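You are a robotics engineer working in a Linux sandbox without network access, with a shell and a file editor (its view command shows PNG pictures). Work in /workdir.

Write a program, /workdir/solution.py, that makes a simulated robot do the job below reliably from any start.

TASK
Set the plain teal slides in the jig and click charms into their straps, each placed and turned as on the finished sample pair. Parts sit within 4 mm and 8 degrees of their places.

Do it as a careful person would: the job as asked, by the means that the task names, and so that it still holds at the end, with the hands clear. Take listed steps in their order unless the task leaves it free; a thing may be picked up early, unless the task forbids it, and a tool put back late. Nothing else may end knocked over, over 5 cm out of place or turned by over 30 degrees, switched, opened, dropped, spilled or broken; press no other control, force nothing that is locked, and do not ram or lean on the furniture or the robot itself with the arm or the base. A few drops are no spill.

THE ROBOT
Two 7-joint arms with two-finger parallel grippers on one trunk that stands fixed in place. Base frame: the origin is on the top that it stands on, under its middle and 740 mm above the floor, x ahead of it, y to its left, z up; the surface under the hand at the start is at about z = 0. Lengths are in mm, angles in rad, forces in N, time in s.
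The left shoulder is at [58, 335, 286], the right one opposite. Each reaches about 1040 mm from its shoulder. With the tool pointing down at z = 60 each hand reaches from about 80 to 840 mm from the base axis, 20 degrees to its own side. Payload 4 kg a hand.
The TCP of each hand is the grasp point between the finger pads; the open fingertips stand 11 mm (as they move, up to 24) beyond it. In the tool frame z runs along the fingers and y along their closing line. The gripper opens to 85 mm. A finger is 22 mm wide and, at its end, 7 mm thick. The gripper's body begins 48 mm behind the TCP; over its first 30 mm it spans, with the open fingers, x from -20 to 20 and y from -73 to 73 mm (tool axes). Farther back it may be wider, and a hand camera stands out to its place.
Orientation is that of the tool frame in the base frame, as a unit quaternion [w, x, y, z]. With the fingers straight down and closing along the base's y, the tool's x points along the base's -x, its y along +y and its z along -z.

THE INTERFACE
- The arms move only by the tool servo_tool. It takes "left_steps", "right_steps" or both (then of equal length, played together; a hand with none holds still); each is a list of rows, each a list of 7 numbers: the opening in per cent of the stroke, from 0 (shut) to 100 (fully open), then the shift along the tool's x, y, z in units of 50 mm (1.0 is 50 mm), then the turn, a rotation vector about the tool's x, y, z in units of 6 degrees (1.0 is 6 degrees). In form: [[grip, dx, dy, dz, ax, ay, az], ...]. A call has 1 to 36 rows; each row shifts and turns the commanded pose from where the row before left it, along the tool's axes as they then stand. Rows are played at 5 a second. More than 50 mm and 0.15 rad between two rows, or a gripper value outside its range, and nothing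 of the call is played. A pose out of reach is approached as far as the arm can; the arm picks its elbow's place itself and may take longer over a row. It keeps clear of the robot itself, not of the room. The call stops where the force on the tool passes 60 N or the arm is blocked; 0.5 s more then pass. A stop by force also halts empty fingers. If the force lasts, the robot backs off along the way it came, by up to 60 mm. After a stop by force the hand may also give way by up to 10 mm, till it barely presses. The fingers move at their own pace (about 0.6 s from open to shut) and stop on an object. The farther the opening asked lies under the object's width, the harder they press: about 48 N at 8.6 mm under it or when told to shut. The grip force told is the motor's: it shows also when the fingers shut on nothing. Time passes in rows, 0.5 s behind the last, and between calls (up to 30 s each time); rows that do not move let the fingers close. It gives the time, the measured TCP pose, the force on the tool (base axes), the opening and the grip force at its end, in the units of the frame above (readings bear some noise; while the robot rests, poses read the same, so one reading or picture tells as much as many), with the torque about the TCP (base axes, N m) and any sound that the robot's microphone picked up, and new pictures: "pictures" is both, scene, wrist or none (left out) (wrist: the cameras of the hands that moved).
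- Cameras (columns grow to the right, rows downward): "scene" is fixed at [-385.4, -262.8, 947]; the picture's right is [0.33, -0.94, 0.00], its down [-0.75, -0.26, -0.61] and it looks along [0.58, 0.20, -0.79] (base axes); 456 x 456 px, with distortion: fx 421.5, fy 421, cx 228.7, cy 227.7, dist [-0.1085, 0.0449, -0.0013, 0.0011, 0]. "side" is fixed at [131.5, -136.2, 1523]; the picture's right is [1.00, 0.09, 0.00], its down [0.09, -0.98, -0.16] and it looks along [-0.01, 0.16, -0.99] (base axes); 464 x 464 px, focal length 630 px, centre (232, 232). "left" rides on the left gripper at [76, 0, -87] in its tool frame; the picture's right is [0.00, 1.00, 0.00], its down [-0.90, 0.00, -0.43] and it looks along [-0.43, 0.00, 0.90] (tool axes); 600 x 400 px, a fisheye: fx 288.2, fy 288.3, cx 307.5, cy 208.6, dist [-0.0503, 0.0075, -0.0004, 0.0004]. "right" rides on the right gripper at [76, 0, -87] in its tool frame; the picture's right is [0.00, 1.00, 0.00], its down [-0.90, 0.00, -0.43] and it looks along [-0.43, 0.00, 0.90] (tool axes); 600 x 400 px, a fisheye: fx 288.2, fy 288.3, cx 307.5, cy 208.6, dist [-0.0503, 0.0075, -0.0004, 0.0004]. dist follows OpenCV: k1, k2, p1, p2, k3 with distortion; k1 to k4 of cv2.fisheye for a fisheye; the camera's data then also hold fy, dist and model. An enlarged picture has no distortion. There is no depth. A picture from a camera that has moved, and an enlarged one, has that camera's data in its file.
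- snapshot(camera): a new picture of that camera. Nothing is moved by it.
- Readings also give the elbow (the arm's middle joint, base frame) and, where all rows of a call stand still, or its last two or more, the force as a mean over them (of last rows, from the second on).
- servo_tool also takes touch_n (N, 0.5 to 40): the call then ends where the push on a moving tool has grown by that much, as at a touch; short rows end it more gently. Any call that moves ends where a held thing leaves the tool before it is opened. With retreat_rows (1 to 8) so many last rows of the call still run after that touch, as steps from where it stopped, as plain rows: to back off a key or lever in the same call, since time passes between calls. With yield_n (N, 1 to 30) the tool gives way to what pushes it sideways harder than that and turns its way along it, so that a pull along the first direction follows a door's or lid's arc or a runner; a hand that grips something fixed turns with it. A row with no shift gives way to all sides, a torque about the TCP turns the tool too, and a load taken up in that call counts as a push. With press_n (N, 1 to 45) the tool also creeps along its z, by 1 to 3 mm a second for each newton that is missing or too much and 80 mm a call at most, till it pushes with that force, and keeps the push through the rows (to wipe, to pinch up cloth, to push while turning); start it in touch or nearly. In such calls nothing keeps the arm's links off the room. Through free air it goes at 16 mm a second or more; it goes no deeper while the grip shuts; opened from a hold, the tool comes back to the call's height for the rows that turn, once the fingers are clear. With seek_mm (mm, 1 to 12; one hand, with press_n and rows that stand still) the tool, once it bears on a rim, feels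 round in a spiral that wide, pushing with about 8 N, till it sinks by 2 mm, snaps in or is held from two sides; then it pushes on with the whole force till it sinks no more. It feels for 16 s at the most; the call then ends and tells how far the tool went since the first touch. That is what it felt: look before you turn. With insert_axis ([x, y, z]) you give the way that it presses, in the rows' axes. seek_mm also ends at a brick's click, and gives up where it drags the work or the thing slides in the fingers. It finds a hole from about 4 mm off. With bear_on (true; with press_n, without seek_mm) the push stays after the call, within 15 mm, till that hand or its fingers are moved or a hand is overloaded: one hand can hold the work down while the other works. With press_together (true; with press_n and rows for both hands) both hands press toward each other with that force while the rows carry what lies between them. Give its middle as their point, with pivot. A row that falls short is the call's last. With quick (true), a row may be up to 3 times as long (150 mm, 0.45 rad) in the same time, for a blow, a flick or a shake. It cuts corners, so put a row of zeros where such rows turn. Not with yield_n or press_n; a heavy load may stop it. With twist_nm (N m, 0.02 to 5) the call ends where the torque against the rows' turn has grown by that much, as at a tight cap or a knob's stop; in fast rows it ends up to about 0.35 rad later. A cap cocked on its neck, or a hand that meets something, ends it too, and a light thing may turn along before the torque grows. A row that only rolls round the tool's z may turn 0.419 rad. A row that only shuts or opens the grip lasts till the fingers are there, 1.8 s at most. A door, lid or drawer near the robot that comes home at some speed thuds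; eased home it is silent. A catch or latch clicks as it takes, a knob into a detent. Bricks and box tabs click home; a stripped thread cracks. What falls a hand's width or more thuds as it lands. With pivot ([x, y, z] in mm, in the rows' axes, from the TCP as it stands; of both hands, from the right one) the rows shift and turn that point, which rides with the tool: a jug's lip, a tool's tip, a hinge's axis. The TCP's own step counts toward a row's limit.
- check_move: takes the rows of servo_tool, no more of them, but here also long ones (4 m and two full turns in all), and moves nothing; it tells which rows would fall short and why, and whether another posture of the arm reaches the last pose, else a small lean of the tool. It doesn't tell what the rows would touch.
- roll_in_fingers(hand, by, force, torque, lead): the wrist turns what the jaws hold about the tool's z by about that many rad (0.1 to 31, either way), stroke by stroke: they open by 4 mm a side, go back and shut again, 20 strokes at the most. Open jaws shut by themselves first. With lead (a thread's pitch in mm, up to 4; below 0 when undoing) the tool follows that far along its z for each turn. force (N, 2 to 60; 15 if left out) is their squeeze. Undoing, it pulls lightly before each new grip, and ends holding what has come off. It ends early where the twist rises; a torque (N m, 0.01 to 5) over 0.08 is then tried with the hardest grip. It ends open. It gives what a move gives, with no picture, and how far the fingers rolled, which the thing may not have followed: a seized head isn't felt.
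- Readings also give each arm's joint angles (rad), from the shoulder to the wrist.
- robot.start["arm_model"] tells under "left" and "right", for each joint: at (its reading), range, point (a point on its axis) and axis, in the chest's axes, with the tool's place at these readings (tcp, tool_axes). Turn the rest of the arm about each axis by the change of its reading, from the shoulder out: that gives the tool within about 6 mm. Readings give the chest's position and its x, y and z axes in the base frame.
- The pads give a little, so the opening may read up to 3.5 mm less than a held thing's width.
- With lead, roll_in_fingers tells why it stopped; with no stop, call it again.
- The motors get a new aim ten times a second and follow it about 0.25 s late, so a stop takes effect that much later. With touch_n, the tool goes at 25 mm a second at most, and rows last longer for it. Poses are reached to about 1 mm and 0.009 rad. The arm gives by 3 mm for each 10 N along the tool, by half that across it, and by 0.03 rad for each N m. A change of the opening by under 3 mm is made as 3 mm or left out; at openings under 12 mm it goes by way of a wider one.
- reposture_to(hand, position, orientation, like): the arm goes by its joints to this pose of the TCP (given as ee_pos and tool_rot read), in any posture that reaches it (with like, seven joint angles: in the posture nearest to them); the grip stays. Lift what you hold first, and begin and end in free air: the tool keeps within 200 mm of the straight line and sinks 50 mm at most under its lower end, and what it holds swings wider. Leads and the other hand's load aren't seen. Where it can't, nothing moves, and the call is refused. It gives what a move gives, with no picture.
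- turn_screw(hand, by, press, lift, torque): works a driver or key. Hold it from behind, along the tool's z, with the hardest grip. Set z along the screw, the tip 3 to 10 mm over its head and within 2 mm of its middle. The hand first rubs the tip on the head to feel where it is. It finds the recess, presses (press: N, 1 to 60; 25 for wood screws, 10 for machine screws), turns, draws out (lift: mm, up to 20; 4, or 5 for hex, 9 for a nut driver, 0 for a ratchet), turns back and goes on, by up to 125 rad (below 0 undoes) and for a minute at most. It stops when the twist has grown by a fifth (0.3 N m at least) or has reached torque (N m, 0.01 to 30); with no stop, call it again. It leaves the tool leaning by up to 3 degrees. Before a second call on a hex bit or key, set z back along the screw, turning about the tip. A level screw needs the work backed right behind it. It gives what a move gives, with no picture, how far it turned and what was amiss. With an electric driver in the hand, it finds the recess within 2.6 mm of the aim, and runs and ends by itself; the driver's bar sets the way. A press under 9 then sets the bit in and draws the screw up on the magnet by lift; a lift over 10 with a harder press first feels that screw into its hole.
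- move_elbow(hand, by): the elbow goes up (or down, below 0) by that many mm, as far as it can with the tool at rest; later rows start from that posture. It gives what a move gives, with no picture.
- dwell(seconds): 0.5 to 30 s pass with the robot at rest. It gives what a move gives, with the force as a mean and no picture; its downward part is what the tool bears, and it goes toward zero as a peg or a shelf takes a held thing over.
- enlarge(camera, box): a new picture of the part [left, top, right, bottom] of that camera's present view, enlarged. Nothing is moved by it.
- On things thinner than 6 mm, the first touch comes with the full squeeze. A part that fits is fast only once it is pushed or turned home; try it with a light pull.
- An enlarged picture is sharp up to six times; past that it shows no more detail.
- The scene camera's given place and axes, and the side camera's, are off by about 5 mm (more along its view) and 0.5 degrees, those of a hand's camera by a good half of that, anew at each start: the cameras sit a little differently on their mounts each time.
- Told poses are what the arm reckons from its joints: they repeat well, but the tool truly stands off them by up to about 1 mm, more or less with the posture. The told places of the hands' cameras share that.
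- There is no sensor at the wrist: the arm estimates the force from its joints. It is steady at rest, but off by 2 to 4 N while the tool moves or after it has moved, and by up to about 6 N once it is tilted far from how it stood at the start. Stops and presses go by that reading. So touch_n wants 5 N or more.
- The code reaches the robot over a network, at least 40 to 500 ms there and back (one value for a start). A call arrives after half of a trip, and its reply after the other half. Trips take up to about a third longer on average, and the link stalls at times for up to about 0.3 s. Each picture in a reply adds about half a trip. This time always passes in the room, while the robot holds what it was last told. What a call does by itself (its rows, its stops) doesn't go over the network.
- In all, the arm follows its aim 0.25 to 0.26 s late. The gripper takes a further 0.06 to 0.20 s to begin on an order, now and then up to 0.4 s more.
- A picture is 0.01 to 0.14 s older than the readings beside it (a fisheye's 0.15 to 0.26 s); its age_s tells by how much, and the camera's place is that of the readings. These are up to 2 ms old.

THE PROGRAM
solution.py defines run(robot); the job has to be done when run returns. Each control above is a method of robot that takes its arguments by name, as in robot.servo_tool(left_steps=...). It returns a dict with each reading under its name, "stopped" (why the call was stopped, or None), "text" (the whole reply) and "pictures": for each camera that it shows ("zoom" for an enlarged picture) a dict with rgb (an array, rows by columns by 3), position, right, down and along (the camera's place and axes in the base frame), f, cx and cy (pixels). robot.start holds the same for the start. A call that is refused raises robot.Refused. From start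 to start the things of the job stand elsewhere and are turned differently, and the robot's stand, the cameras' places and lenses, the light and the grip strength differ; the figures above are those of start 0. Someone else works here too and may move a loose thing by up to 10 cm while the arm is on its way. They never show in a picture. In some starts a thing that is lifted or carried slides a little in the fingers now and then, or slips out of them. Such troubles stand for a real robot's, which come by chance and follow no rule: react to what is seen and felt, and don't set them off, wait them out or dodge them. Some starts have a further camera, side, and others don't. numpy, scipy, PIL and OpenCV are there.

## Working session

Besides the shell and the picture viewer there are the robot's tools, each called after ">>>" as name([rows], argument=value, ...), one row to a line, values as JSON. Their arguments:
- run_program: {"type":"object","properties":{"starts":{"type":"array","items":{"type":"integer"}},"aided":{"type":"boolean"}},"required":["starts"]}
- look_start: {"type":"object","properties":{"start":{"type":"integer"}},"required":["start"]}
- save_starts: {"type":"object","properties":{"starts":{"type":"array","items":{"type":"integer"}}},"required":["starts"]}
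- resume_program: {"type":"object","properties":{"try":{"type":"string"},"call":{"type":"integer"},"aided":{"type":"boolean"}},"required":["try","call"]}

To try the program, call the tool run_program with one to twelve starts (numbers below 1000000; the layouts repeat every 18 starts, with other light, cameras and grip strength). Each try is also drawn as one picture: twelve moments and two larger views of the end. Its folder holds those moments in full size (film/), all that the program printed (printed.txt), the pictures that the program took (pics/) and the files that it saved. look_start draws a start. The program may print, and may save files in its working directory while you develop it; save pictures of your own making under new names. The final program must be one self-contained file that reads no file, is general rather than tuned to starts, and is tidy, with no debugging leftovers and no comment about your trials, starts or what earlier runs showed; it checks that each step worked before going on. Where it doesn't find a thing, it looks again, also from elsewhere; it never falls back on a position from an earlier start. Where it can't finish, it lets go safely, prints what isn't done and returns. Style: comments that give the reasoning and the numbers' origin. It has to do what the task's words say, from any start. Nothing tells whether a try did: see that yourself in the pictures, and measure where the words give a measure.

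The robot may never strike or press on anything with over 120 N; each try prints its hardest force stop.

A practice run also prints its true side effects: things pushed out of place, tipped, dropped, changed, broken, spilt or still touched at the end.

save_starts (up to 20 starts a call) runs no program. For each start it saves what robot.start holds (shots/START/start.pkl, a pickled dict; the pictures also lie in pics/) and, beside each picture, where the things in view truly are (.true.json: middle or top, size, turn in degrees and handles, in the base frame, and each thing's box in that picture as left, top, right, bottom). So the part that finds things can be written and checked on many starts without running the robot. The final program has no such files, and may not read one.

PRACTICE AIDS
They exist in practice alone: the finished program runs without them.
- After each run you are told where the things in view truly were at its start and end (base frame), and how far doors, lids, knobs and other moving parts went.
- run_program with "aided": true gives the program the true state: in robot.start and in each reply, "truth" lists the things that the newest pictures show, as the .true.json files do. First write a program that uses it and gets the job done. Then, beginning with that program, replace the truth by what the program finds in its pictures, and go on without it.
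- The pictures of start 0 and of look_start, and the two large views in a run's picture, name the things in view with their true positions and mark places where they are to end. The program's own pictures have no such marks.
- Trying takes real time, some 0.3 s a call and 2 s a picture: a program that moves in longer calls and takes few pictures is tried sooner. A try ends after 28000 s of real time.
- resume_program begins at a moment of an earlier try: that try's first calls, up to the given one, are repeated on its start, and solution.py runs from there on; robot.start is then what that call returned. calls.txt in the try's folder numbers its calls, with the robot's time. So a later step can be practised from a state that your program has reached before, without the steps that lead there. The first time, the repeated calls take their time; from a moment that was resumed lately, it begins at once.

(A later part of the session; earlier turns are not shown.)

```bash
cd /workdir; cat dev/p4_motion.py
```

```text
# ---------------------------------------------------------------------------------------------
# The room and the arms.  The robot keeps clear of itself but not of the room, and it falls short
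# without a word at a joint's limit, so every move is first tried on a model.
# ---------------------------------------------------------------------------------------------

class Trouble(Exception):
    """A step did not work."""


class Solid:
    """Something to keep clear of: a box in its own frame, unless distance is overridden."""

    def __init__(self, pose, low, high):
        self.pose, self.low, self.high = pose, np.array(low, float), np.array(high, float)

    def distance(self, points):
        return box_distance(points, self.low, self.high)

    def distance_to(self, points):
        """Distance of base-frame points; the box will do for those that are far off."""
        local = (points - pos(self.pose)) @ rot(self.pose)
        d = np.maximum(self.low - local, local - self.high).max(-1)
        near = d < 60
        d[near] = self.distance(local[near])
        return d


class Rod(Solid):
    """An upright or leaning cylinder between two points."""

    def __init__(self, start, end, radius):
        axis = np.subtract(end, start, dtype=float)
        lean = turn(np.cross(EZ, axis) + 1e-6 * EX, np.arccos(unit(axis)[2]))
        super().__init__(pose_of(lean, start), (-radius, -radius, 0), (radius, radius, norm(axis)))

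    def distance(self, points):
        radial = np.column_stack([norm(points[:, :2]), np.zeros(len(points)), points[:, 2]])
        return box_distance(radial, self.low, self.high)


class Room:
    """All that stands on the table, whose top is at z = 0."""

    def __init__(self):
        self.solids = [Rod((0, 0, 0), (0, 0, 48), 56), Rod((0, 0, 0), (0, 0, 105), 42),    # post,
                       Solid(np.eye(4), (-115, -32, 70), (78, 32, 107)),                   # bracket
                       Rod((-6, 0, 100), (-144, 0, 731), 34)]                              # and mast
        self.solids += [Rod((59, y, 0), (59, y, 200), 52) for y in (335, -335)]            # arm feet

    def clearance(self, balls, without=()):
        """The least room round each set of balls; a ball is [x, y, z, radius]."""
        points = balls[..., :3].reshape(-1, 3)
        d = points[:, 2]
        for solid in self.solids:
            if solid not in without:
                d = np.minimum(d, solid.distance_to(points))
        return (d.reshape(balls.shape[:-1]) - balls[..., 3]).min(-1)


def carry_balls(T, balls):
    points = carry(T, balls[:, :3])
    return np.concatenate([points, np.broadcast_to(balls[:, 3:], points.shape[:-1] + (1,))], -1)


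def euler_zyz(M):
    return (np.arctan2(M[:, 1, 2], M[:, 0, 2]), np.arccos(np.clip(M[:, 2, 2], -1, 1)),
            np.arctan2(M[:, 2, 1], -M[:, 2, 0]))


class Arm:
    """Kinematics of a ball-hinge-ball arm that points straight up when all joints read zero."""

    def __init__(self, model, chest):
        self.at = np.array(model["at"])
        self.low, self.high = np.transpose(model["range"])
        self.axis = unit(np.array(model["axis"]) @ rot(chest).T)
        self.point = carry(chest, np.array(model["point"]))
        axes = Rotation.from_matrix(np.transpose(model["tool_axes"])).as_matrix()
        self.tool = chest @ pose_of(axes, model["tcp"])
        tool, axis, point = (x[0] for x in self.forward(np.zeros((1, 7))))
        self.upright, self.sign = rot(tool), np.sign(axis[range(7), [2, 1, 2, 1, 2, 1, 2]])
        self.shoulder = np.r_[point[0, :2], point[1, 2]]
        self.upper, self.fore, self.wrist = np.diff([*point[1::2, 2], tool[2, 3]])

    def forward(self, q):
        """For rows of joint angles: the tool's pose, the joints' axes and points on these."""
        R, t, axes, points = np.tile(np.eye(3), (len(q), 1, 1)), 0, [], []
        for i in range(7):
            axes.append(R @ self.axis[i])
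            points.append(R @ self.point[i] + t)
            R = R @ turn(self.axis[i], q[:, i] - self.at[i])
            t = points[-1] - R @ self.point[i]
        return pose_of(R, t) @ self.tool, np.stack(axes, 1), np.stack(points, 1)

    def settle(self, q, goals, steps):
        """Goes to the goals by the least joint motion, as the robot does between two rows.

        Also returns how far (rad) the joints then are from their limits; -1 if out of reach.
        """
        for _ in range(steps):
            tool, axes, points = self.forward(q)
            error = np.hstack([(pos(goals) - pos(tool)) / 300, rotvec(rot(goals) @ rot(inv(tool)))])
            J = np.concatenate([np.cross(axes, pos(tool)[:, None] - points) / 300, axes], 2)
            damped = np.swapaxes(J, 1, 2) @ J + 1e-4 * np.eye(6)
            q = q + (J @ np.linalg.solve(damped, error[..., None]))[..., 0]
        return q, np.where(np.abs(error).max(1) < 3e-3, self.slack(q), -1)

    def slack(self, q):
        # Near the elbow's stretch the arm is weak and inexact, so that counts as a limit too.
        return np.minimum(np.minimum(q - self.low, self.high - q).min(1), np.abs(q[:, 3]) - 0.3)

    def posture(self, goals, swivel):
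        """Joint angles with the elbow swung by swivel from its highest place, and their slack."""
        span = pos(goals) - goals[:, :3, 2] * self.wrist - self.shoulder
        d, u = norm(span), unit(span)
        up = unit(EZ - u * u[:, 2:])
        swivel = np.reshape(swivel, (-1, 1))
        out = up * np.cos(swivel) + np.cross(u, up) * np.sin(swivel)
        a, b = self.upper, self.fore
        rise = np.arccos(np.clip((a * a + d * d - b * b) / (2 * a * d), -1, 0.999))[:, None]
        bend = np.arccos(np.clip((d * d - a * a - b * b) / (2 * a * b), -1, 0.999))
        z, y = u * np.cos(rise) + out * np.sin(rise), np.cross(out, u)
        upper = np.stack([np.cross(y, z), y, z], 2)
        wrist = np.swapaxes(upper @ turn(EY, bend), 1, 2) @ rot(goals) @ self.upright.T
        q = np.column_stack([*euler_zyz(upper), bend, *euler_zyz(wrist)]) * self.sign
        for i in (0, 4):    # each ball joint has two solutions: take the less twisted one
            twisted = np.abs(q[:, 2 if i == 0 else 4]) > np.pi / 2
            q[twisted, i:i + 3] = q[twisted, i:i + 3] * (1, -1, 1) + (np.pi, 0, np.pi)
        q, slack = self.settle(q, goals, 5)
        return wrap(q), np.where(slack == -1, -1, self.slack(wrap(q)))

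    def follow(self, q, path):
        """The postures that the arm will take along a path, or None if it can't keep to it."""
        postures = [q]
        for goal in path:
            q, slack = self.settle(postures[-1][None], goal[None], 4)
            if slack[0] < min(0.04, self.slack(postures[0][None])[0] - 0.005):
                return None
            postures.append(q[0])
        return np.array(postures[1:])

    def joints(self, q):
        """Where the shoulder, elbow, wrist and flange are."""
        tool, axes, _ = self.forward(q)
        elbow = self.shoulder + axes[:, 2] * self.sign[2] * self.upper
        wrist, flange = (pos(tool) - tool[:, :3, 2] * back for back in (self.wrist, 190))
        return np.stack([np.broadcast_to(self.shoulder, elbow.shape), elbow, wrist, flange], 1)

    def links(self, q):
        """Balls that cover the arm down to its flange; the links are about 100 mm thick."""
        joints = self.joints(q)
        s = np.linspace(0, 1, 8)[:, None, None, None]
        centres = np.swapaxes(joints[:, :-1] * (1 - s) + joints[:, 1:] * s, 0, 1)
        radii = np.broadcast_to(np.array([[68], [62], [52]]), centres.shape[:-1] + (1,))
        return np.concatenate([centres, radii], -1).reshape(len(q), -1, 4)


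def between(start, goal, s):
    swing = from_rotvec(s * rotvec(rot(goal) @ rot(start).T))
    return pose_of(swing @ rot(start), pos(start) + s * (pos(goal) - pos(start)))


def straight(start, goal, step):
    """Poses along a straight line, one per row; rows may take 50 mm and 0.15 rad at the most."""
    off = inv(start) @ goal
    n = max(1, int(np.ceil(max(norm(pos(off)) / step, norm(rotvec(rot(off))) / 0.1))))
    return between(start, goal, np.arange(1, n + 1)[:, None] / n)


def spaced(poses, step, twist):
    """A curved path cut into even rows."""
    swing = norm(rotvec(rot(poses[1:]) @ rot(inv(poses[:-1]))))
    run = np.r_[0, np.cumsum(np.maximum(norm(np.diff(pos(poses), axis=0)) / step, swing / twist) + 1e-6)]
    s = np.linspace(0, run[-1], int(np.ceil(run[-1])) + 1)[1:]
    places = np.column_stack([np.interp(s, run, c) for c in pos(poses).T])
    return pose_of(Slerp(run, Rotation.from_matrix(rot(poses)))(s).as_matrix(), places)


class Link:
    """The robot, and its newest readings."""

    def __init__(self, robot):
        self.robot, self.state = robot, dict(robot.start)

    def call(self, control, **arguments):
        try:
            reply = getattr(self.robot, control)(**arguments)
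        except self.robot.Refused as refusal:
            raise Trouble(f"{control} was refused: {refusal}") from None
        self.state.update(reply)
        return reply


class Hand(Solid):
    """One arm with its gripper and camera."""

    SWIVELS = rad([0, 30, -30, 60, -60])

    def __init__(self, link, room, name):
        self.link, self.room, self.name = link, room, name
        start = link.state
        chest = pose_of(Rotation.from_matrix(np.transpose(start["chest axes"])).as_matrix(),
                        start["chest position"])
        self.arm = Arm(start["arm_model"][name], chest)
        self.side = np.sign(self.arm.shoulder[1])
        self.low, self.high = np.full(3, -1200), np.full(3, 1200)
        self.aim, self.opening = self.pose, STROKE      # as last commanded
        self.load, self.grasp = None, None      # what it holds, and that thing's pose in the tool
        self.lens = link.call("snapshot", camera=name)["pictures"][name]
        self.mount = inv(self.pose) @ camera_pose(self.lens)
        self.mount_error = np.eye(4)
        room.solids.append(self)

    def read(self, what):
        return np.array(self.link.state[f"{self.name}_{what}"], float)

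    @property
    def pose(self):
        return pose_of(Rotation.from_quat(np.roll(self.read("tool_rot"), -1)).as_matrix(),
                       self.read("ee_pos"))

    @property
    def q(self):
        return self.read("joint angles")

    @property
    def gap(self):
        return float(self.read("finger_gap"))

    def distance(self, points):
        d = np.min([box_distance(points, *box) for box in gripper_boxes(self.gap)], 0)
        for *centre, radius in carry_balls(inv(self.pose), self.arm.links(self.q[None])[0]):
            d = np.minimum(d, norm(points - centre) - radius)
        return np.minimum(d, Rod((0, 0, -190), (0, 0, -102), 40).distance_to(points))

    # ---- trying a move on the model

    def clearance(self, poses, gap=None, without=()):
        """Room round the hand and its load at each of these poses."""
        balls = gripper_skin(round(self.gap if gap is None else gap))
        if self.load and self.load not in without:
            balls = np.vstack([balls, at_height(carry(self.grasp, self.load.skin), 0)])
        return self.room.clearance(carry_balls(poses, balls), (self, self.load, *without))

    def arm_clearance(self, postures):
        return self.room.clearance(self.arm.links(postures), (self, self.load))

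    def postures(self, goals, slack=0.12):
        """For each goal a posture that reaches it clear of the room, and how far its elbow is
        swung aside (infinite where there is none)."""
        q, swung = np.zeros((len(goals), 7)), np.full(len(goals), np.inf)
        for swivel in self.SWIVELS:
            wanted = np.flatnonzero(np.isinf(swung))
            if len(wanted):
                found, free = self.arm.posture(goals[wanted], swivel)
                good = (free > slack) & (self.arm_clearance(found) > 10)
                q[wanted[good]], swung[wanted[good]] = found[good], abs(swivel)
        return q, swung

    def can_follow(self, path):
        postures = self.arm.follow(self.q, path)
        least = min(0, self.arm_clearance(self.q[None])[0] - 1)
        return postures is not None and self.arm_clearance(postures).min() > least

    def route(self, goal, posture):
        """A free path to a pose, as low as may be, or None.

        The tool turns as it would if the joints went evenly to the given posture, so that none
        of them is asked to pass its limit.
        """
        start, s = self.aim, np.linspace(0, 1, 21)[:, None]
        swing = self.arm.forward(self.q + s * (posture - self.q))[0]
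        swing[0], swing[-1] = start, goal
        margin = min(12, self.clearance(np.array([start, goal])).min() - 1)
        for floor in (0, 60, 90, 130, 180, 260, 340):
            for places in (pos(start) + s * (pos(goal) - pos(start)), pos(swing)):
                lifted = pose_of(rot(swing), np.maximum(places, (-np.inf, -np.inf, floor)))
                poses = np.concatenate([[start], lifted, [goal]])
                path = spaced(poses, 40, 0.125)
                if self.clearance(spaced(poses, 20, 0.1)).min() > margin and self.can_follow(path):
                    return path
        return None

    # ---- moving

    def play(self, path, rest=0, **options):
        """Takes the tool through poses, one per row, and returns the last reply.

        Rows count from the commanded pose, which isn't told.  The tool comes to rest about half
        a millimetre beside it, differently each time, so one reading corrects it only in part.
        """
        poses = np.concatenate([[self.aim], path])
        steps = inv(poses[:-1]) @ poses[1:]
        rows = np.hstack([pos(steps) / 50, deg(rotvec(rot(steps))) / 6])
        rows = np.insert(np.vstack([rows, np.zeros((rest, 6))]), 0, 100 * self.opening / STROKE, 1)
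        for first in range(0, len(rows), 36):
            steps = {f"{self.name}_steps": rows[first:first + 36].tolist()}
            reply = self.link.call("servo_tool", **steps, **options)
            if reply["stopped"]:
                break
        if reply["stopped"] or "press_n" in options or self.error(path[-1]) > 3:
            self.aim = self.pose
        elif np.any(np.abs(rows[:, 1:]) > 1e-6):
            self.aim = between(path[-1], self.pose, 0.3)
        return reply

    def error(self, goal):
        """How far off a pose the tool is, in mm; a turn counts as at 50 mm from its axis."""
        off = inv(goal) @ self.pose
        return max(norm(pos(off)), 50 * norm(rotvec(rot(off))))

    def go_straight(self, goal, step=20.0, **options):
        """A short move through free air."""
        reply = self.play(straight(self.aim, goal, step), rest=1, **options)
        if reply["stopped"] or self.error(goal) > 3:
            raise Trouble(f"the {self.name} hand fell short: {reply['stopped']}")

    def set_opening(self, opening):
        self.opening = float(np.clip(opening, 0, STROKE))
        return self.play(self.aim[None], rest=3)

    def raise_elbow(self):
        """Turning the tool makes the elbow drift aside; this brings it back on top."""
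        top = self.arm.posture(self.pose[None], 0)[0]
        drop = np.diff(self.arm.joints(np.vstack([self.q, top]))[:, 1, 2])[0]
        if drop > 12:
            self.link.call("move_elbow", hand=self.name, by=float(drop))
            self.aim = self.pose

    def reposture(self, goal, posture):
        turned = np.roll(Rotation.from_matrix(rot(goal)).as_quat(), 1)
        self.link.call("reposture_to", hand=self.name, position=pos(goal).tolist(),
                       orientation=turned.tolist(), like=posture.tolist())
        self.aim = self.pose

    def travel(self, goal):
        """Goes to a pose in free air."""
        (posture,), (swung,) = self.postures(goal[None], 0.05)
        if np.isinf(swung):
            raise Trouble(f"the {self.name} hand can't reach a pose")
        path = self.route(goal, posture)
        if path is None:
            self.raise_elbow()
            path = self.route(goal, posture)
        if path is None:
            raise Trouble(f"the {self.name} hand finds no way")
        if self.play(path, rest=1)["stopped"] or self.error(goal) > 6:
            raise Trouble(f"the {self.name} hand did not get there")
        if swung == 0:
            self.raise_elbow()

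    # ---- seeing

    def enlarge(self, point, radius):
        """An enlarged picture of a ball that is given in the tool frame."""
        local = carry(inv(self.mount), point[None])[0]
        angle = np.arctan2(norm(local[:2]), local[2])
        bent = angle * np.polyval([*self.lens["dist"][::-1], 1], angle ** 2)
        centre = unit(local[:2]) * bent * self.lens["f"] + (self.lens["cx"], self.lens["cy"])
        half = max(8, self.lens["f"] * np.arctan(radius / norm(local)))
        size = np.array(self.lens["rgb"].shape[1::-1])
        box = np.r_[np.clip(centre - half, 0, size - 16), np.clip(centre + half, 16, size)]
        return self.link.call("enlarge", camera=self.name,
                              box=[int(x) for x in box])["pictures"]["zoom"]

    def look(self, point, radius):
        picture = self.enlarge(carry(inv(self.pose), point[None])[0], radius)
        return View(picture, camera_pose(picture) @ self.mount_error)

    def viewpoints(self, point, radius, distance, others=()):
        """Tool poses that show a ball from that distance, the handiest first.

        They look from at least 27 degrees beside the other views.  The fingers begin 14 degrees
        under the picture's middle, and the picture ends 36 degrees above it.
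        """
        half = deg(np.arctan(radius / distance))
        offs = rad([-10] if half > 15 else [half - 31, -8, 16 - half])
        rays = turn(EX, -offs) @ EZ @ rot(self.mount).T
        leans = [np.eye(3)] + [turn((*axis, 0), rad(lean)) for lean in (20, 40) for axis in circle(1, n=8)]
        yaws = turn(EZ, yaw_of(self.pose @ pose_of(DOWN)) + np.arange(12) * np.pi / 6)
        R = np.repeat((np.array(leans)[:, None] @ yaws @ DOWN).reshape(-1, 3, 3), len(rays), 0)
        sight = (R @ np.resize(rays, (len(R), 3))[..., None])[..., 0]
        poses = pose_of(R, point - sight * distance - R @ pos(self.mount))
        q, swung = self.postures(poses, 0.2)
        cost = 0.5 * np.abs(q - self.q).sum(1) + 3 * swung + 3 * np.arccos(-sight[:, 2])
        for view in others:
            cost[sight @ unit(point - view.eye) > np.cos(rad(27))] = np.inf
        for i in np.argsort(cost)[:np.isfinite(cost).sum()]:
            line = at_height(point - sight[i] * np.arange(radius + 10, distance, 12.0)[:, None], 12)
            if self.room.clearance(line, (self,)) > 0 and self.clearance(poses[i]) > 20:
                yield poses[i]

    def inspect(self, point, radius, distance, others=()):
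        """Goes where a ball can be seen, and takes an enlarged picture of it."""
        if self.opening < STROKE and not self.load:
            self.set_opening(STROKE)
        for pose in islice(self.viewpoints(point, radius, distance, others), 4):
            with suppress(Trouble):
                self.travel(pose)
                return self.look(point, radius)
        raise Trouble(f"the {self.name} hand finds no place to look from")

    def calibrate(self):
        """Finds where the camera really sits, from how it sees its own pads."""
        self.set_opening(40)
        picture = self.enlarge(np.array([5, 0, 5.0]), 42)
        self.mount_error, share = mount_error(View(picture, inv(self.pose) @ camera_pose(picture)), self.gap)
        return share
```

```bash
cd /workdir; cat dev/d_log.py dev/d_truth.py dev/x3.py dev/x4.py dev/h.py dev/dbg.py dev/v.py dev/calls.py dev/tab.py; ls runs; cat shots/0/pics/*scene*.true.json | head -c 3000
```

```text
# ---- dev only
import pickle, time
np.set_printoptions(precision=2, suppress=True, linewidth=170)
class Spy:
    def __init__(s, robot):
        s.r, s.start, s.Refused, s.log, s.t0 = robot, robot.start, robot.Refused, [], time.time()
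    def __getattr__(s, name):
        def f(**k):
            r = getattr(s.r, name)(**k)
            s.log.append((name, k, r)); return r
        return f
    def save(s):
        pickle.dump(dict(start=s.start, log=s.log), open('log.pkl', 'wb'))
def head(r): return r['text'].split('clock')[0].strip()[:300]
class Rig:
    """dev: room from the truth"""
    def __init__(s, robot):
        s.spy = Spy(robot); s.link = Link(s.spy); s.room = Room(); s.views = []
        s.L, s.R = s.hands = [Hand(s.link, s.room, h) for h in ('left', 'right')]
        s.cal = []
        for h in s.hands:
            s.cal.append(round(float(h.calibrate()), 2)); s.keep('cal', h, View(s.spy.log[-1][2]['pictures']['zoom'], np.eye(4)))
        print('cal', s.cal, [pos(h.mount_error) for h in s.hands])
        t = s.truth()
        offs = {'sample sign': (274, -220), 'charm rack': (5, -205), 'finished left-foot sample': (265, 53), 'finished right-foot sample': (265, -53), 'leaf charm': (55,-180)}
        for k in t:
            if k['name'] in offs: s.J = np.r_[np.array(k['centre'][:2]) - offs[k['name']], 0]
        P = pose_of(p=s.J)
        s.jig = Solid(P, (-122, -120, 0), (122, 120, 14)); s.rack = Solid(P, (-123, -260, 0), (133, -150, 14))
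        s.room.solids += [s.jig, s.rack, Solid(P, (150, -115, 0), (380, 115, 73)), Solid(P, (232, -302, 0), (318, -138, 93)),
                          Solid(P, (440, -2000, 0), (900, 2000, 2000)), Solid(P, (-900, 640, 0), (900, 2000, 2000)),
                          Solid(P, (-130, -2000, 0), (900, -440, 75)), Solid(P, (220, -2000, 0), (900, -590, 250))]
        s.slides = {}
        for k in t:
            if k['name'].startswith('plain'):
                s.slides[k['name'].split()[2][:-5]] = so = Solid(flat_pose(*k['centre'][:2], 0, rad(k['yaw'] + 90)), (-107, -43, 0), (107, 43, 60)); s.room.solids.append(so)
    def truth(s):
        seen = {}
        for r in [s.spy.start] + [l[2] for l in s.spy.log]:
            t = r.get('truth') or []
            if isinstance(t, dict): t = t.get('things', [])
            for k in t: seen[(k['name'], tuple(np.round(np.array(k['centre']) / 6)))] = k
        out = []
        for k in seen.values():
            if not any(o['name'] == k['name'] and norm(np.subtract(o['centre'], k['centre'])) < 5 for o in out): out.append(k)
        return out
    def park(s, h):
        y = min(600, s.J[1] + 500) if h is s.L else -600
        for yaw in (0, 45, -45, 90, -90, 180):
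            for g in [pose_of(turn(EZ, rad(yaw)) @ DOWN, (330, y, 330))]:
                q, sw = h.postures(g[None])
                if sw[0] == 0 and abs(q[0, 6] - h.q[6]) < 1.5:
                    try: return h.travel(g)
                    except Trouble as e: print('park', e)
        print('no park', h.name)
    def use(s, h):
        o = s.L if h is s.R else s.R
        if o.side * pos(o.pose)[1] < (min(600, s.J[1] + 500) if o is s.L else 600) - 10: s.park(o)
        return h
    def see(s, tag, p, r, d, n=1, hand=None):
        p = np.array(p, float)
        hs = [hand] if hand else sorted(s.hands, key=lambda h: abs(norm((p - h.arm.shoulder)[:2]) - 400) - 90 * (h is getattr(s, 'last', None)))
        for h in hs:
            try:
                s.use(h); vs = []; s.last = h
                for i in range(n):
                    v = h.inspect(p, r, d, vs); vs.append(v); s.keep(tag, h, v, p)
                return vs
            except Trouble as e: print(tag, p, e)
    def keep(s, tag, h, v, p=None):
        pic = [l for l in s.spy.log if l[0] == 'enlarge'][-1][2]['pictures']['zoom']
        s.views.append(dict(tag=tag, hand=h.name, pic=pic, pose=v.pose, tool=h.pose, gap=h.gap, p=p))
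    def save(s):
        pickle.dump(dict(views=s.views, truth=s.truth(), J=s.J, calls=[(n, k, {a: b for a, b in r.items() if a not in ('pictures', 'truth')}) for n, k, r in s.spy.log]), open('log.pkl', 'wb'))
        print('clock', s.link.state['clock'], 'real', round(time.time() - s.spy.t0), 'calls', len(s.spy.log))
    def tr(s, name, near=None):
        c = [k for k in s.truth() if k['name'].startswith(name)]
        return min(c, key=lambda k: norm(np.subtract(k['centre'][:2], near))) if near else c[-1]
    def shot(s, tag, h, p, r):
        v = h.look(np.array(p, float), r); s.keep(tag, h, v, p); return v
    def charm(s, name, p, h):
        vs = s.see(name, p, 26, 190, 2, h); T, sh = search_charm(SHAPES[name], vs, np.array(p, float))
        print(name, 'at', pos(T), 'z axis', T[:3, 2], 'share', round(sh, 2), 'low', carry(T, SHAPES[name].skin)[:, 2].min().round(2)); return T
    def held(s, name, h, G):
        v = s.shot('held ' + name, h, pos(h.pose @ G), 22); S = SHAPES[name]; boxes = gripper_boxes(h.gap)[:4]; Ti = inv(h.pose)
        def edges(view, pose):
            e = S.edges(view, pose); p = carry(Ti @ pose, e[:, :3]); eye = carry(Ti, view.eye[None])[0]
            q = p[:, None] + unit(eye - p)[:, None] * np.arange(0, 40, 1.5)[:, None]
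            return e[np.min([box_distance(q, *b) for b in boxes], 0).min(1) > .5]
        T, sh = fit_pose(edges, [v], h.pose @ G, (2.5, 1.5, 1, .6, .6), (2, .3)); s.views[-1]['fit'] = (edges(v, T), T)
        d = inv(G) @ Ti @ T; print('  held off', pos(d), deg(rotvec(rot(d))), round(sh, 2), 'gap', h.gap); return Ti @ T
def say(tag, h, r):
    print(tag, pos(h.pose), 'F', h.read('force'), 'gap', h.gap, 'grip', h.read('gripper_force'), r['stopped'], head(r))
HOLE_EDGES = edges_of([at_height(circle(HOLE_RADIUS, h[:2]), 60) for h in HOLES], .7)
def run(robot):
    g = Rig(robot); J = g.J
    try:
        g.see('over', (330, 0, 0), 400, 480)
        g.see('jig', J + (0, 0, 12), 135, 330)
        for x, y in ((200, -300), (-150, -300), (-150, 0), (200, 0), (200, 380), (-100, 380)):
            g.see('tile', J + (x, y, 10), 200, 450)
        for k in g.truth():
            if k['name'].startswith('plain'): g.see(k['name'], k['centre'], 125, 320, 1)
        for y in (53, -53): g.see('sample', J + (298, y, 68), 45, 230, 1)
        g.see('samples', J + (265, 0, 40), 125, 330, 1)
        cs = [k for k in g.truth() if k['name'].split()[0] in SHAPES]
        for k in sorted(cs, key=lambda k: k['centre'][1]): g.see(k['name'], k['centre'], 26, 190, 3)
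    finally:
        g.save()
def run(robot):
    g = Rig(robot); J = g.J; L, R = g.L, g.R
    try:
        g.use(L); S = g.slides['right']
        v, = g.see('slide', pos(S.pose) + (0, 0, 30), 125, 320, 1, L)
        S.pose, sh = fit_pose(lambda *_: HOLE_EDGES, [v], S.pose, (3, 2, 1, 1), ((5, 5, .1), (.001, .001, .1))); print('slide', pos(S.pose), sh)
        G = pose_of(turn(EZ, rad(90)) @ DOWN, (33, 0, 58)); T = S.pose @ G
        L.travel(moved(T, 45 * EZ)); print('travel err', pos(inv(moved(T, 45 * EZ)) @ L.pose))
        L.go_straight(T)
        for o in (54,): say('close', L, L.set_opening(o))
        L.go_straight(moved(T, 40 * EZ)); g.room.solids.remove(S)
        P = pose_of(p=J + (0, -53, 9.5)); L.travel(moved(P @ G, 30 * EZ))
        v = g.shot('slide held', L, pos(L.pose) - 20 * EZ, 110); Th, sh = fit_pose(lambda *_: HOLE_EDGES, [v], L.pose @ inv(G), (3, 2, 1, .6), (3, .05))
        d = G @ inv(L.pose) @ Th; print('held', inv(G) is None, pos(inv(L.pose @ inv(G)) @ Th), deg(rotvec(rot(inv(L.pose @ inv(G)) @ Th))), sh)
        L.go_straight(moved(P @ G, 8 * EZ))
        say('down', L, L.play(straight(L.aim, moved(P @ G, -4 * EZ), 2), touch_n=8))
        say('open', L, L.set_opening(85)); L.go_straight(moved(L.pose, 50 * EZ)); S.pose = P; g.room.solids.append(S)
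        R = L; vs = g.see('seated', pos(P) + (33, 0, 60), 45, 200, 2, R)
        S.pose, sh = fit_pose(lambda *_: HOLE_EDGES, vs, P, (3, 2, 1, .6), (5, .02)); print('seated', pos(S.pose) - pos(P), deg(rotvec(rot(S.pose))), sh)
        C = g.charm('star', (247, -239, 11), R)
        best = None
        for k in range(10):
            Gc = pose_of(turn(EZ, rad(36 * k)) @ DOWN, (0, 0, 1.5 + fingertip(22)))
            Gc = Gc @ shift(0, 1.2 * (1 if k % 2 == 0 else -1) * 1, 0)
            q, sw = R.postures((C @ Gc)[None]); c = np.abs(q[0] - R.q).sum() + sw[0]
            if best is None or c < best[0]: best = c, Gc
        Gc = best[1]; T = C @ Gc
        R.set_opening(32); R.travel(T @ shift(0, 0, -30)); C = R.pose @ g.held('star', R, inv(R.pose) @ C); T = C @ Gc
        R.go_straight(T, 10); say('close', R, R.set_opening(0)); R.go_straight(T @ shift(0, 0, -30))
        H = g.held('star', R, inv(Gc))
        goals = [S.pose @ pose_of(turn(EZ, rad(-90 + 72 * k)), (51, -15, 60)) @ inv(H) for k in range(5)]
        goal = min(goals, key=lambda T: np.abs(R.postures(T[None])[0][0] - R.q).sum())
        R.travel(moved(goal, 25 * EZ)); H2 = g.held('star', R, H); g.shot('above', R, pos(goal @ H), 50)
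        R.go_straight(moved(goal, 10 * EZ))
        for z in (8, 7, 6, 5, 4, 3, 2, 1, 0, -1, -2, -3, -4, -6, -8):
            r = R.play(moved(goal, z * EZ)[None], rest=2); R.aim = moved(goal, z * EZ); say('z %d %.1f' % (z, (pos(R.pose) - pos(goal))[2]), R, r)
            if r['stopped']: break
        g.held('star', R, H)
        R.go_straight(moved(R.pose, .3 * EZ)); say('open', R, R.set_opening(28)); R.go_straight(moved(R.pose, 35 * EZ))
        vs = g.see('done', pos(goal @ H), 30, 190, 2, R)
        T, sh = fit_pose(SHAPES['star'].edges, vs, goal @ H, (3, 2, 1, .6)); d = inv(goal @ H) @ T; print('final', pos(d), deg(rotvec(rot(d))), sh)
    finally:
        g.save()
exec(open('/workdir/dev/p1_geom.py').read()); exec(open('/workdir/dev/dbg.py').read()); lib('p2_parts','p3_vision','p4_motion')
def logs(pat='*'):
    for f in sorted(glob.glob(f'/workdir/data/log_{pat}.pkl')): yield f.split('log_')[-1][:-4],pickle.load(open(f,'rb'))
def V(v): return View(v['pic'],v['pose'])
def groups(d,word='charm'):
    g={}
    for v in d['views']:
        if word in v['tag']: g.setdefault((v['tag'].split()[0],tuple(v['p']),v['hand']),[]).append(v)
    return g
def flat(view,T,xr,yr,res):
    X=grid(np.arange(yr[1],yr[0],-res),np.arange(xr[0],xr[1],res))[:,::-1].reshape(-1,len(np.arange(xr[0],xr[1],res)),2)
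    P=np.dstack([X,np.zeros(X.shape[:2])])@rot(T).T+pos(T)
    return view.colours(P),view.shows(P)
def gridded(im,xr,yr,res,step=10):
    im=np.ascontiguousarray(np.clip(im,0,255).astype(np.uint8)[:,:,::-1])
    for a in range(-500,500,step):
        x=int(round((a-xr[0])/res)); y=int(round((yr[1]-a)/res))
        if 0<=x<im.shape[1]: im[::4,x]=(255,0,255); cv2.putText(im,str(a),(x+2,12),0,.35,(0,0,255))
        if 0<=y<im.shape[0]: im[y,::4]=(255,0,255); cv2.putText(im,str(a),(2,y-2),0,.35,(0,0,255))
    return im
import sys,pickle,json,glob,os,time
sys.path.insert(0,'/workdir')
from mont import mont
np.set_printoptions(precision=2,suppress=True,linewidth=170)
def draw(view,e,pose,col=(0,255,0),im=None,gamma=1):
    if im is None: im=np.ascontiguousarray((255*(np.clip(view.rgb,0,255)/255)**gamma).astype(np.uint8)[:,:,::-1])
    for u in view.pixel(carry(pose,e[:,:3])): 
        if np.abs(u).max()<3000: cv2.circle(im,(int(u[0]*16),int(u[1]*16)),18,col,-1,cv2.LINE_AA,4)
    return im
def lib(*names):
    for n in names: exec(open(f'/workdir/dev/{n}.py').read(),globals())
import sys,pickle,numpy as np
sys.path.insert(0,'/workdir')
from mont import mont
d=pickle.load(open(sys.argv[1]+'/log.pkl','rb'))
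sel=[i for i,v in enumerate(d['views']) if any(t in v['tag'] for t in sys.argv[4].split(','))] if len(sys.argv)>4 else range(len(d['views']))
mont([d['views'][i]['pic']['rgb'][:,:,::-1].copy() for i in sel],'/tmp/a.png',int(sys.argv[2]),int(sys.argv[3]),[f"{i} {d['views'][i]['tag']} {d['views'][i]['hand']}" for i in sel])
import pickle,sys,numpy as np
d=pickle.load(open(sys.argv[1]+'/log.pkl','rb'))
for i,(n,k,r) in enumerate(d['calls']):
    if i+1>=int(sys.argv[2]) and i+1<=int(sys.argv[3]):
        h='left' if 'left_steps' in k or k.get('hand')=='left' else 'right'
        if n=='servo_tool': print(i+1,h[0],len(k[h+'_steps']),{a:b for a,b in k.items() if 'steps' not in a},r['clock'],r[h+'_ee_pos'],r[h+'_tool_rot'],r[h+'_force'],r[h+'_finger_gap'],r[h+'_gripper_force'],r['text'].split('clock')[0][:200].strip())
        else: print(i+1,n)
import json,glob,pickle
for s in range(18):
    seen={}
    for f in glob.glob(f'shots/{s}/pics/*.true.json'):
        d=json.load(open(f))
        for k in d:
            if k not in('time_s','things'): print('extra',k,d[k])
        for t in d['things']:
            seen[(t['name'],tuple(t['centre']))]=t
    st=pickle.load(open(f'shots/{s}/start.pkl','rb'))
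    print('== start',s,st['left_ee_pos'],st['right_ee_pos'],list(st['pictures']), st['pictures']['scene']['position'], st['chest position'], st['arm_model']['left']['point'][1], st['pictures']['left']['rgb'].shape)
    for k in sorted(seen):
        t=seen[k]
        ex={a:b for a,b in t.items() if a not in('name','centre','size','yaw','tilt','foot_top_z','box')}
        print('  ',t['name'],t['centre'],t['size'],t['yaw'],t['tilt'],t['foot_top_z'],ex or '')
002_start1
003_start0
004_start0
005_start0
006_start13
006_start2
007_start1
007_start10
007_start12
007_start14
007_start15
007_start17
007_start7
007_start9
008_start0
009_start0
010_start0
011_start0
012_start0
{"time_s": 0.0, "things": [{"name": "plain teal left-foot slide", "centre": [387.0, 458.0, 30.0], "size": [85.0, 214.0, 60.0], "yaw": 146.0, "tilt": 0, "foot_top_z": [0.0, 60.0], "box": [79, 148, 119, 192]}, {"name": "plain teal right-foot slide", "centre": [234.0, 222.0, 30.0], "size": [85.0, 214.0, 60.0], "yaw": -100.0, "tilt": 0, "foot_top_z": [0.0, 60.0], "box": [111, 195, 167, 255]}, {"name": "star charm", "centre": [66.0, -211.0, 9.0], "size": [24.0, 22.0, 17.0], "yaw": -134.0, "tilt": 0, "foot_top_z": [0.0, 17.0], "box": [264, 319, 274, 329]}, {"name": "heart charm", "centre": [291.0, -288.0, 8.0], "size": [23.0, 21.0, 17.0], "yaw": -41.0, "tilt": 45, "foot_top_z": [-6.0, 21.0], "box": [315, 257, 324, 265]}, {"name": "fish charm", "centre": [163.0, -286.0, 7.0], "size": [23.0, 14.0, 17.0], "yaw": -37.0, "tilt": 90, "foot_top_z": [0.0, 14.0]}, {"name": "flower charm", "centre": [457.0, -95.0, 9.0], "size": [21.0, 23.0, 17.0], "yaw": 46.0, "tilt": 0, "foot_top_z": [0.0, 17.0], "box": [266, 195, 273, 203]}, {"name": "flower charm", "centre": [351.0, -90.0, 9.0], "size": [21.0, 23.0, 17.0], "yaw": -42.0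, "tilt": 0, "foot_top_z": [0.0, 17.0], "box": [253, 221, 261, 229]}, {"name": "star charm", "centre": [247.0, -239.0, 9.0], "size": [24.0, 22.0, 17.0], "yaw": -37.0, "tilt": 0, "foot_top_z": [0.0, 17.0], "box": [295, 265, 304, 274]}, {"name": "heart charm", "centre": [155.0, -52.0, 11.0], "size": [23.0, 21.0, 17.0], "yaw": -153.0, "tilt": 90, "foot_top_z": [0.0, 21.0], "box": [218, 272, 224, 281]}, {"name": "fish charm", "centre": [190.0, -90.0, 7.0], "size": [23.0, 14.0, 17.0], "yaw": -72.0, "tilt": 90, "foot_top_z": [-1.0, 15.0], "box": [235, 267, 243, 275]}, {"name": "sample sign", "centre": [584.0, -175.0, 46.0], "size": [160.0, 83.0, 92.0], "yaw": -90.0, "tilt": 0, "foot_top_z": [0.0, 92.0], "box": [277, 151, 336, 195]}, {"name": "cloud charm", "centre": [415.0, -186.0, 15.0], "size": [23.0, 15.0, 17.0], "yaw": -150.0, "tilt": 0, "foot_top_z": [6.0, 23.0], "box": [292, 212, 298, 220]}, {"name": "sandal strap", "centre": [485.0, -520.0, 35.0], "size": [79.0, 52.0, 69.0], "yaw": -95.0, "tilt": 0, "foot_top_z": [0.0, 69.0]}, {"name": "finished left-foot sample", "centre": [575.0, 98.0, 38.0], "size": [85.0, 214.0, 69.0], "yaw": -90.0, "tilt": 0, "foot_top_z": [3.0, 72.0], "box": [204, 132, 242, 182]}, {"name": "leaf charm", "centre": [365.0, -135.0, 15.0], "size": [14.0, 23.0, 17.0], "yaw": -75.0, "tilt": 0, "foot_top_z": [6.0, 23.0], "box": [271, 220, 277, 228]}, {"name": "left-foot massage sole", "centre": [315.0, -445.0, 15.0], "size": [92.0, 243.0, 29.0], "yaw": -92.0, "tilt": 0, "foot_top_z": [0.0, 29.0], "box": [364, 234, 390, 312]}]}
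```

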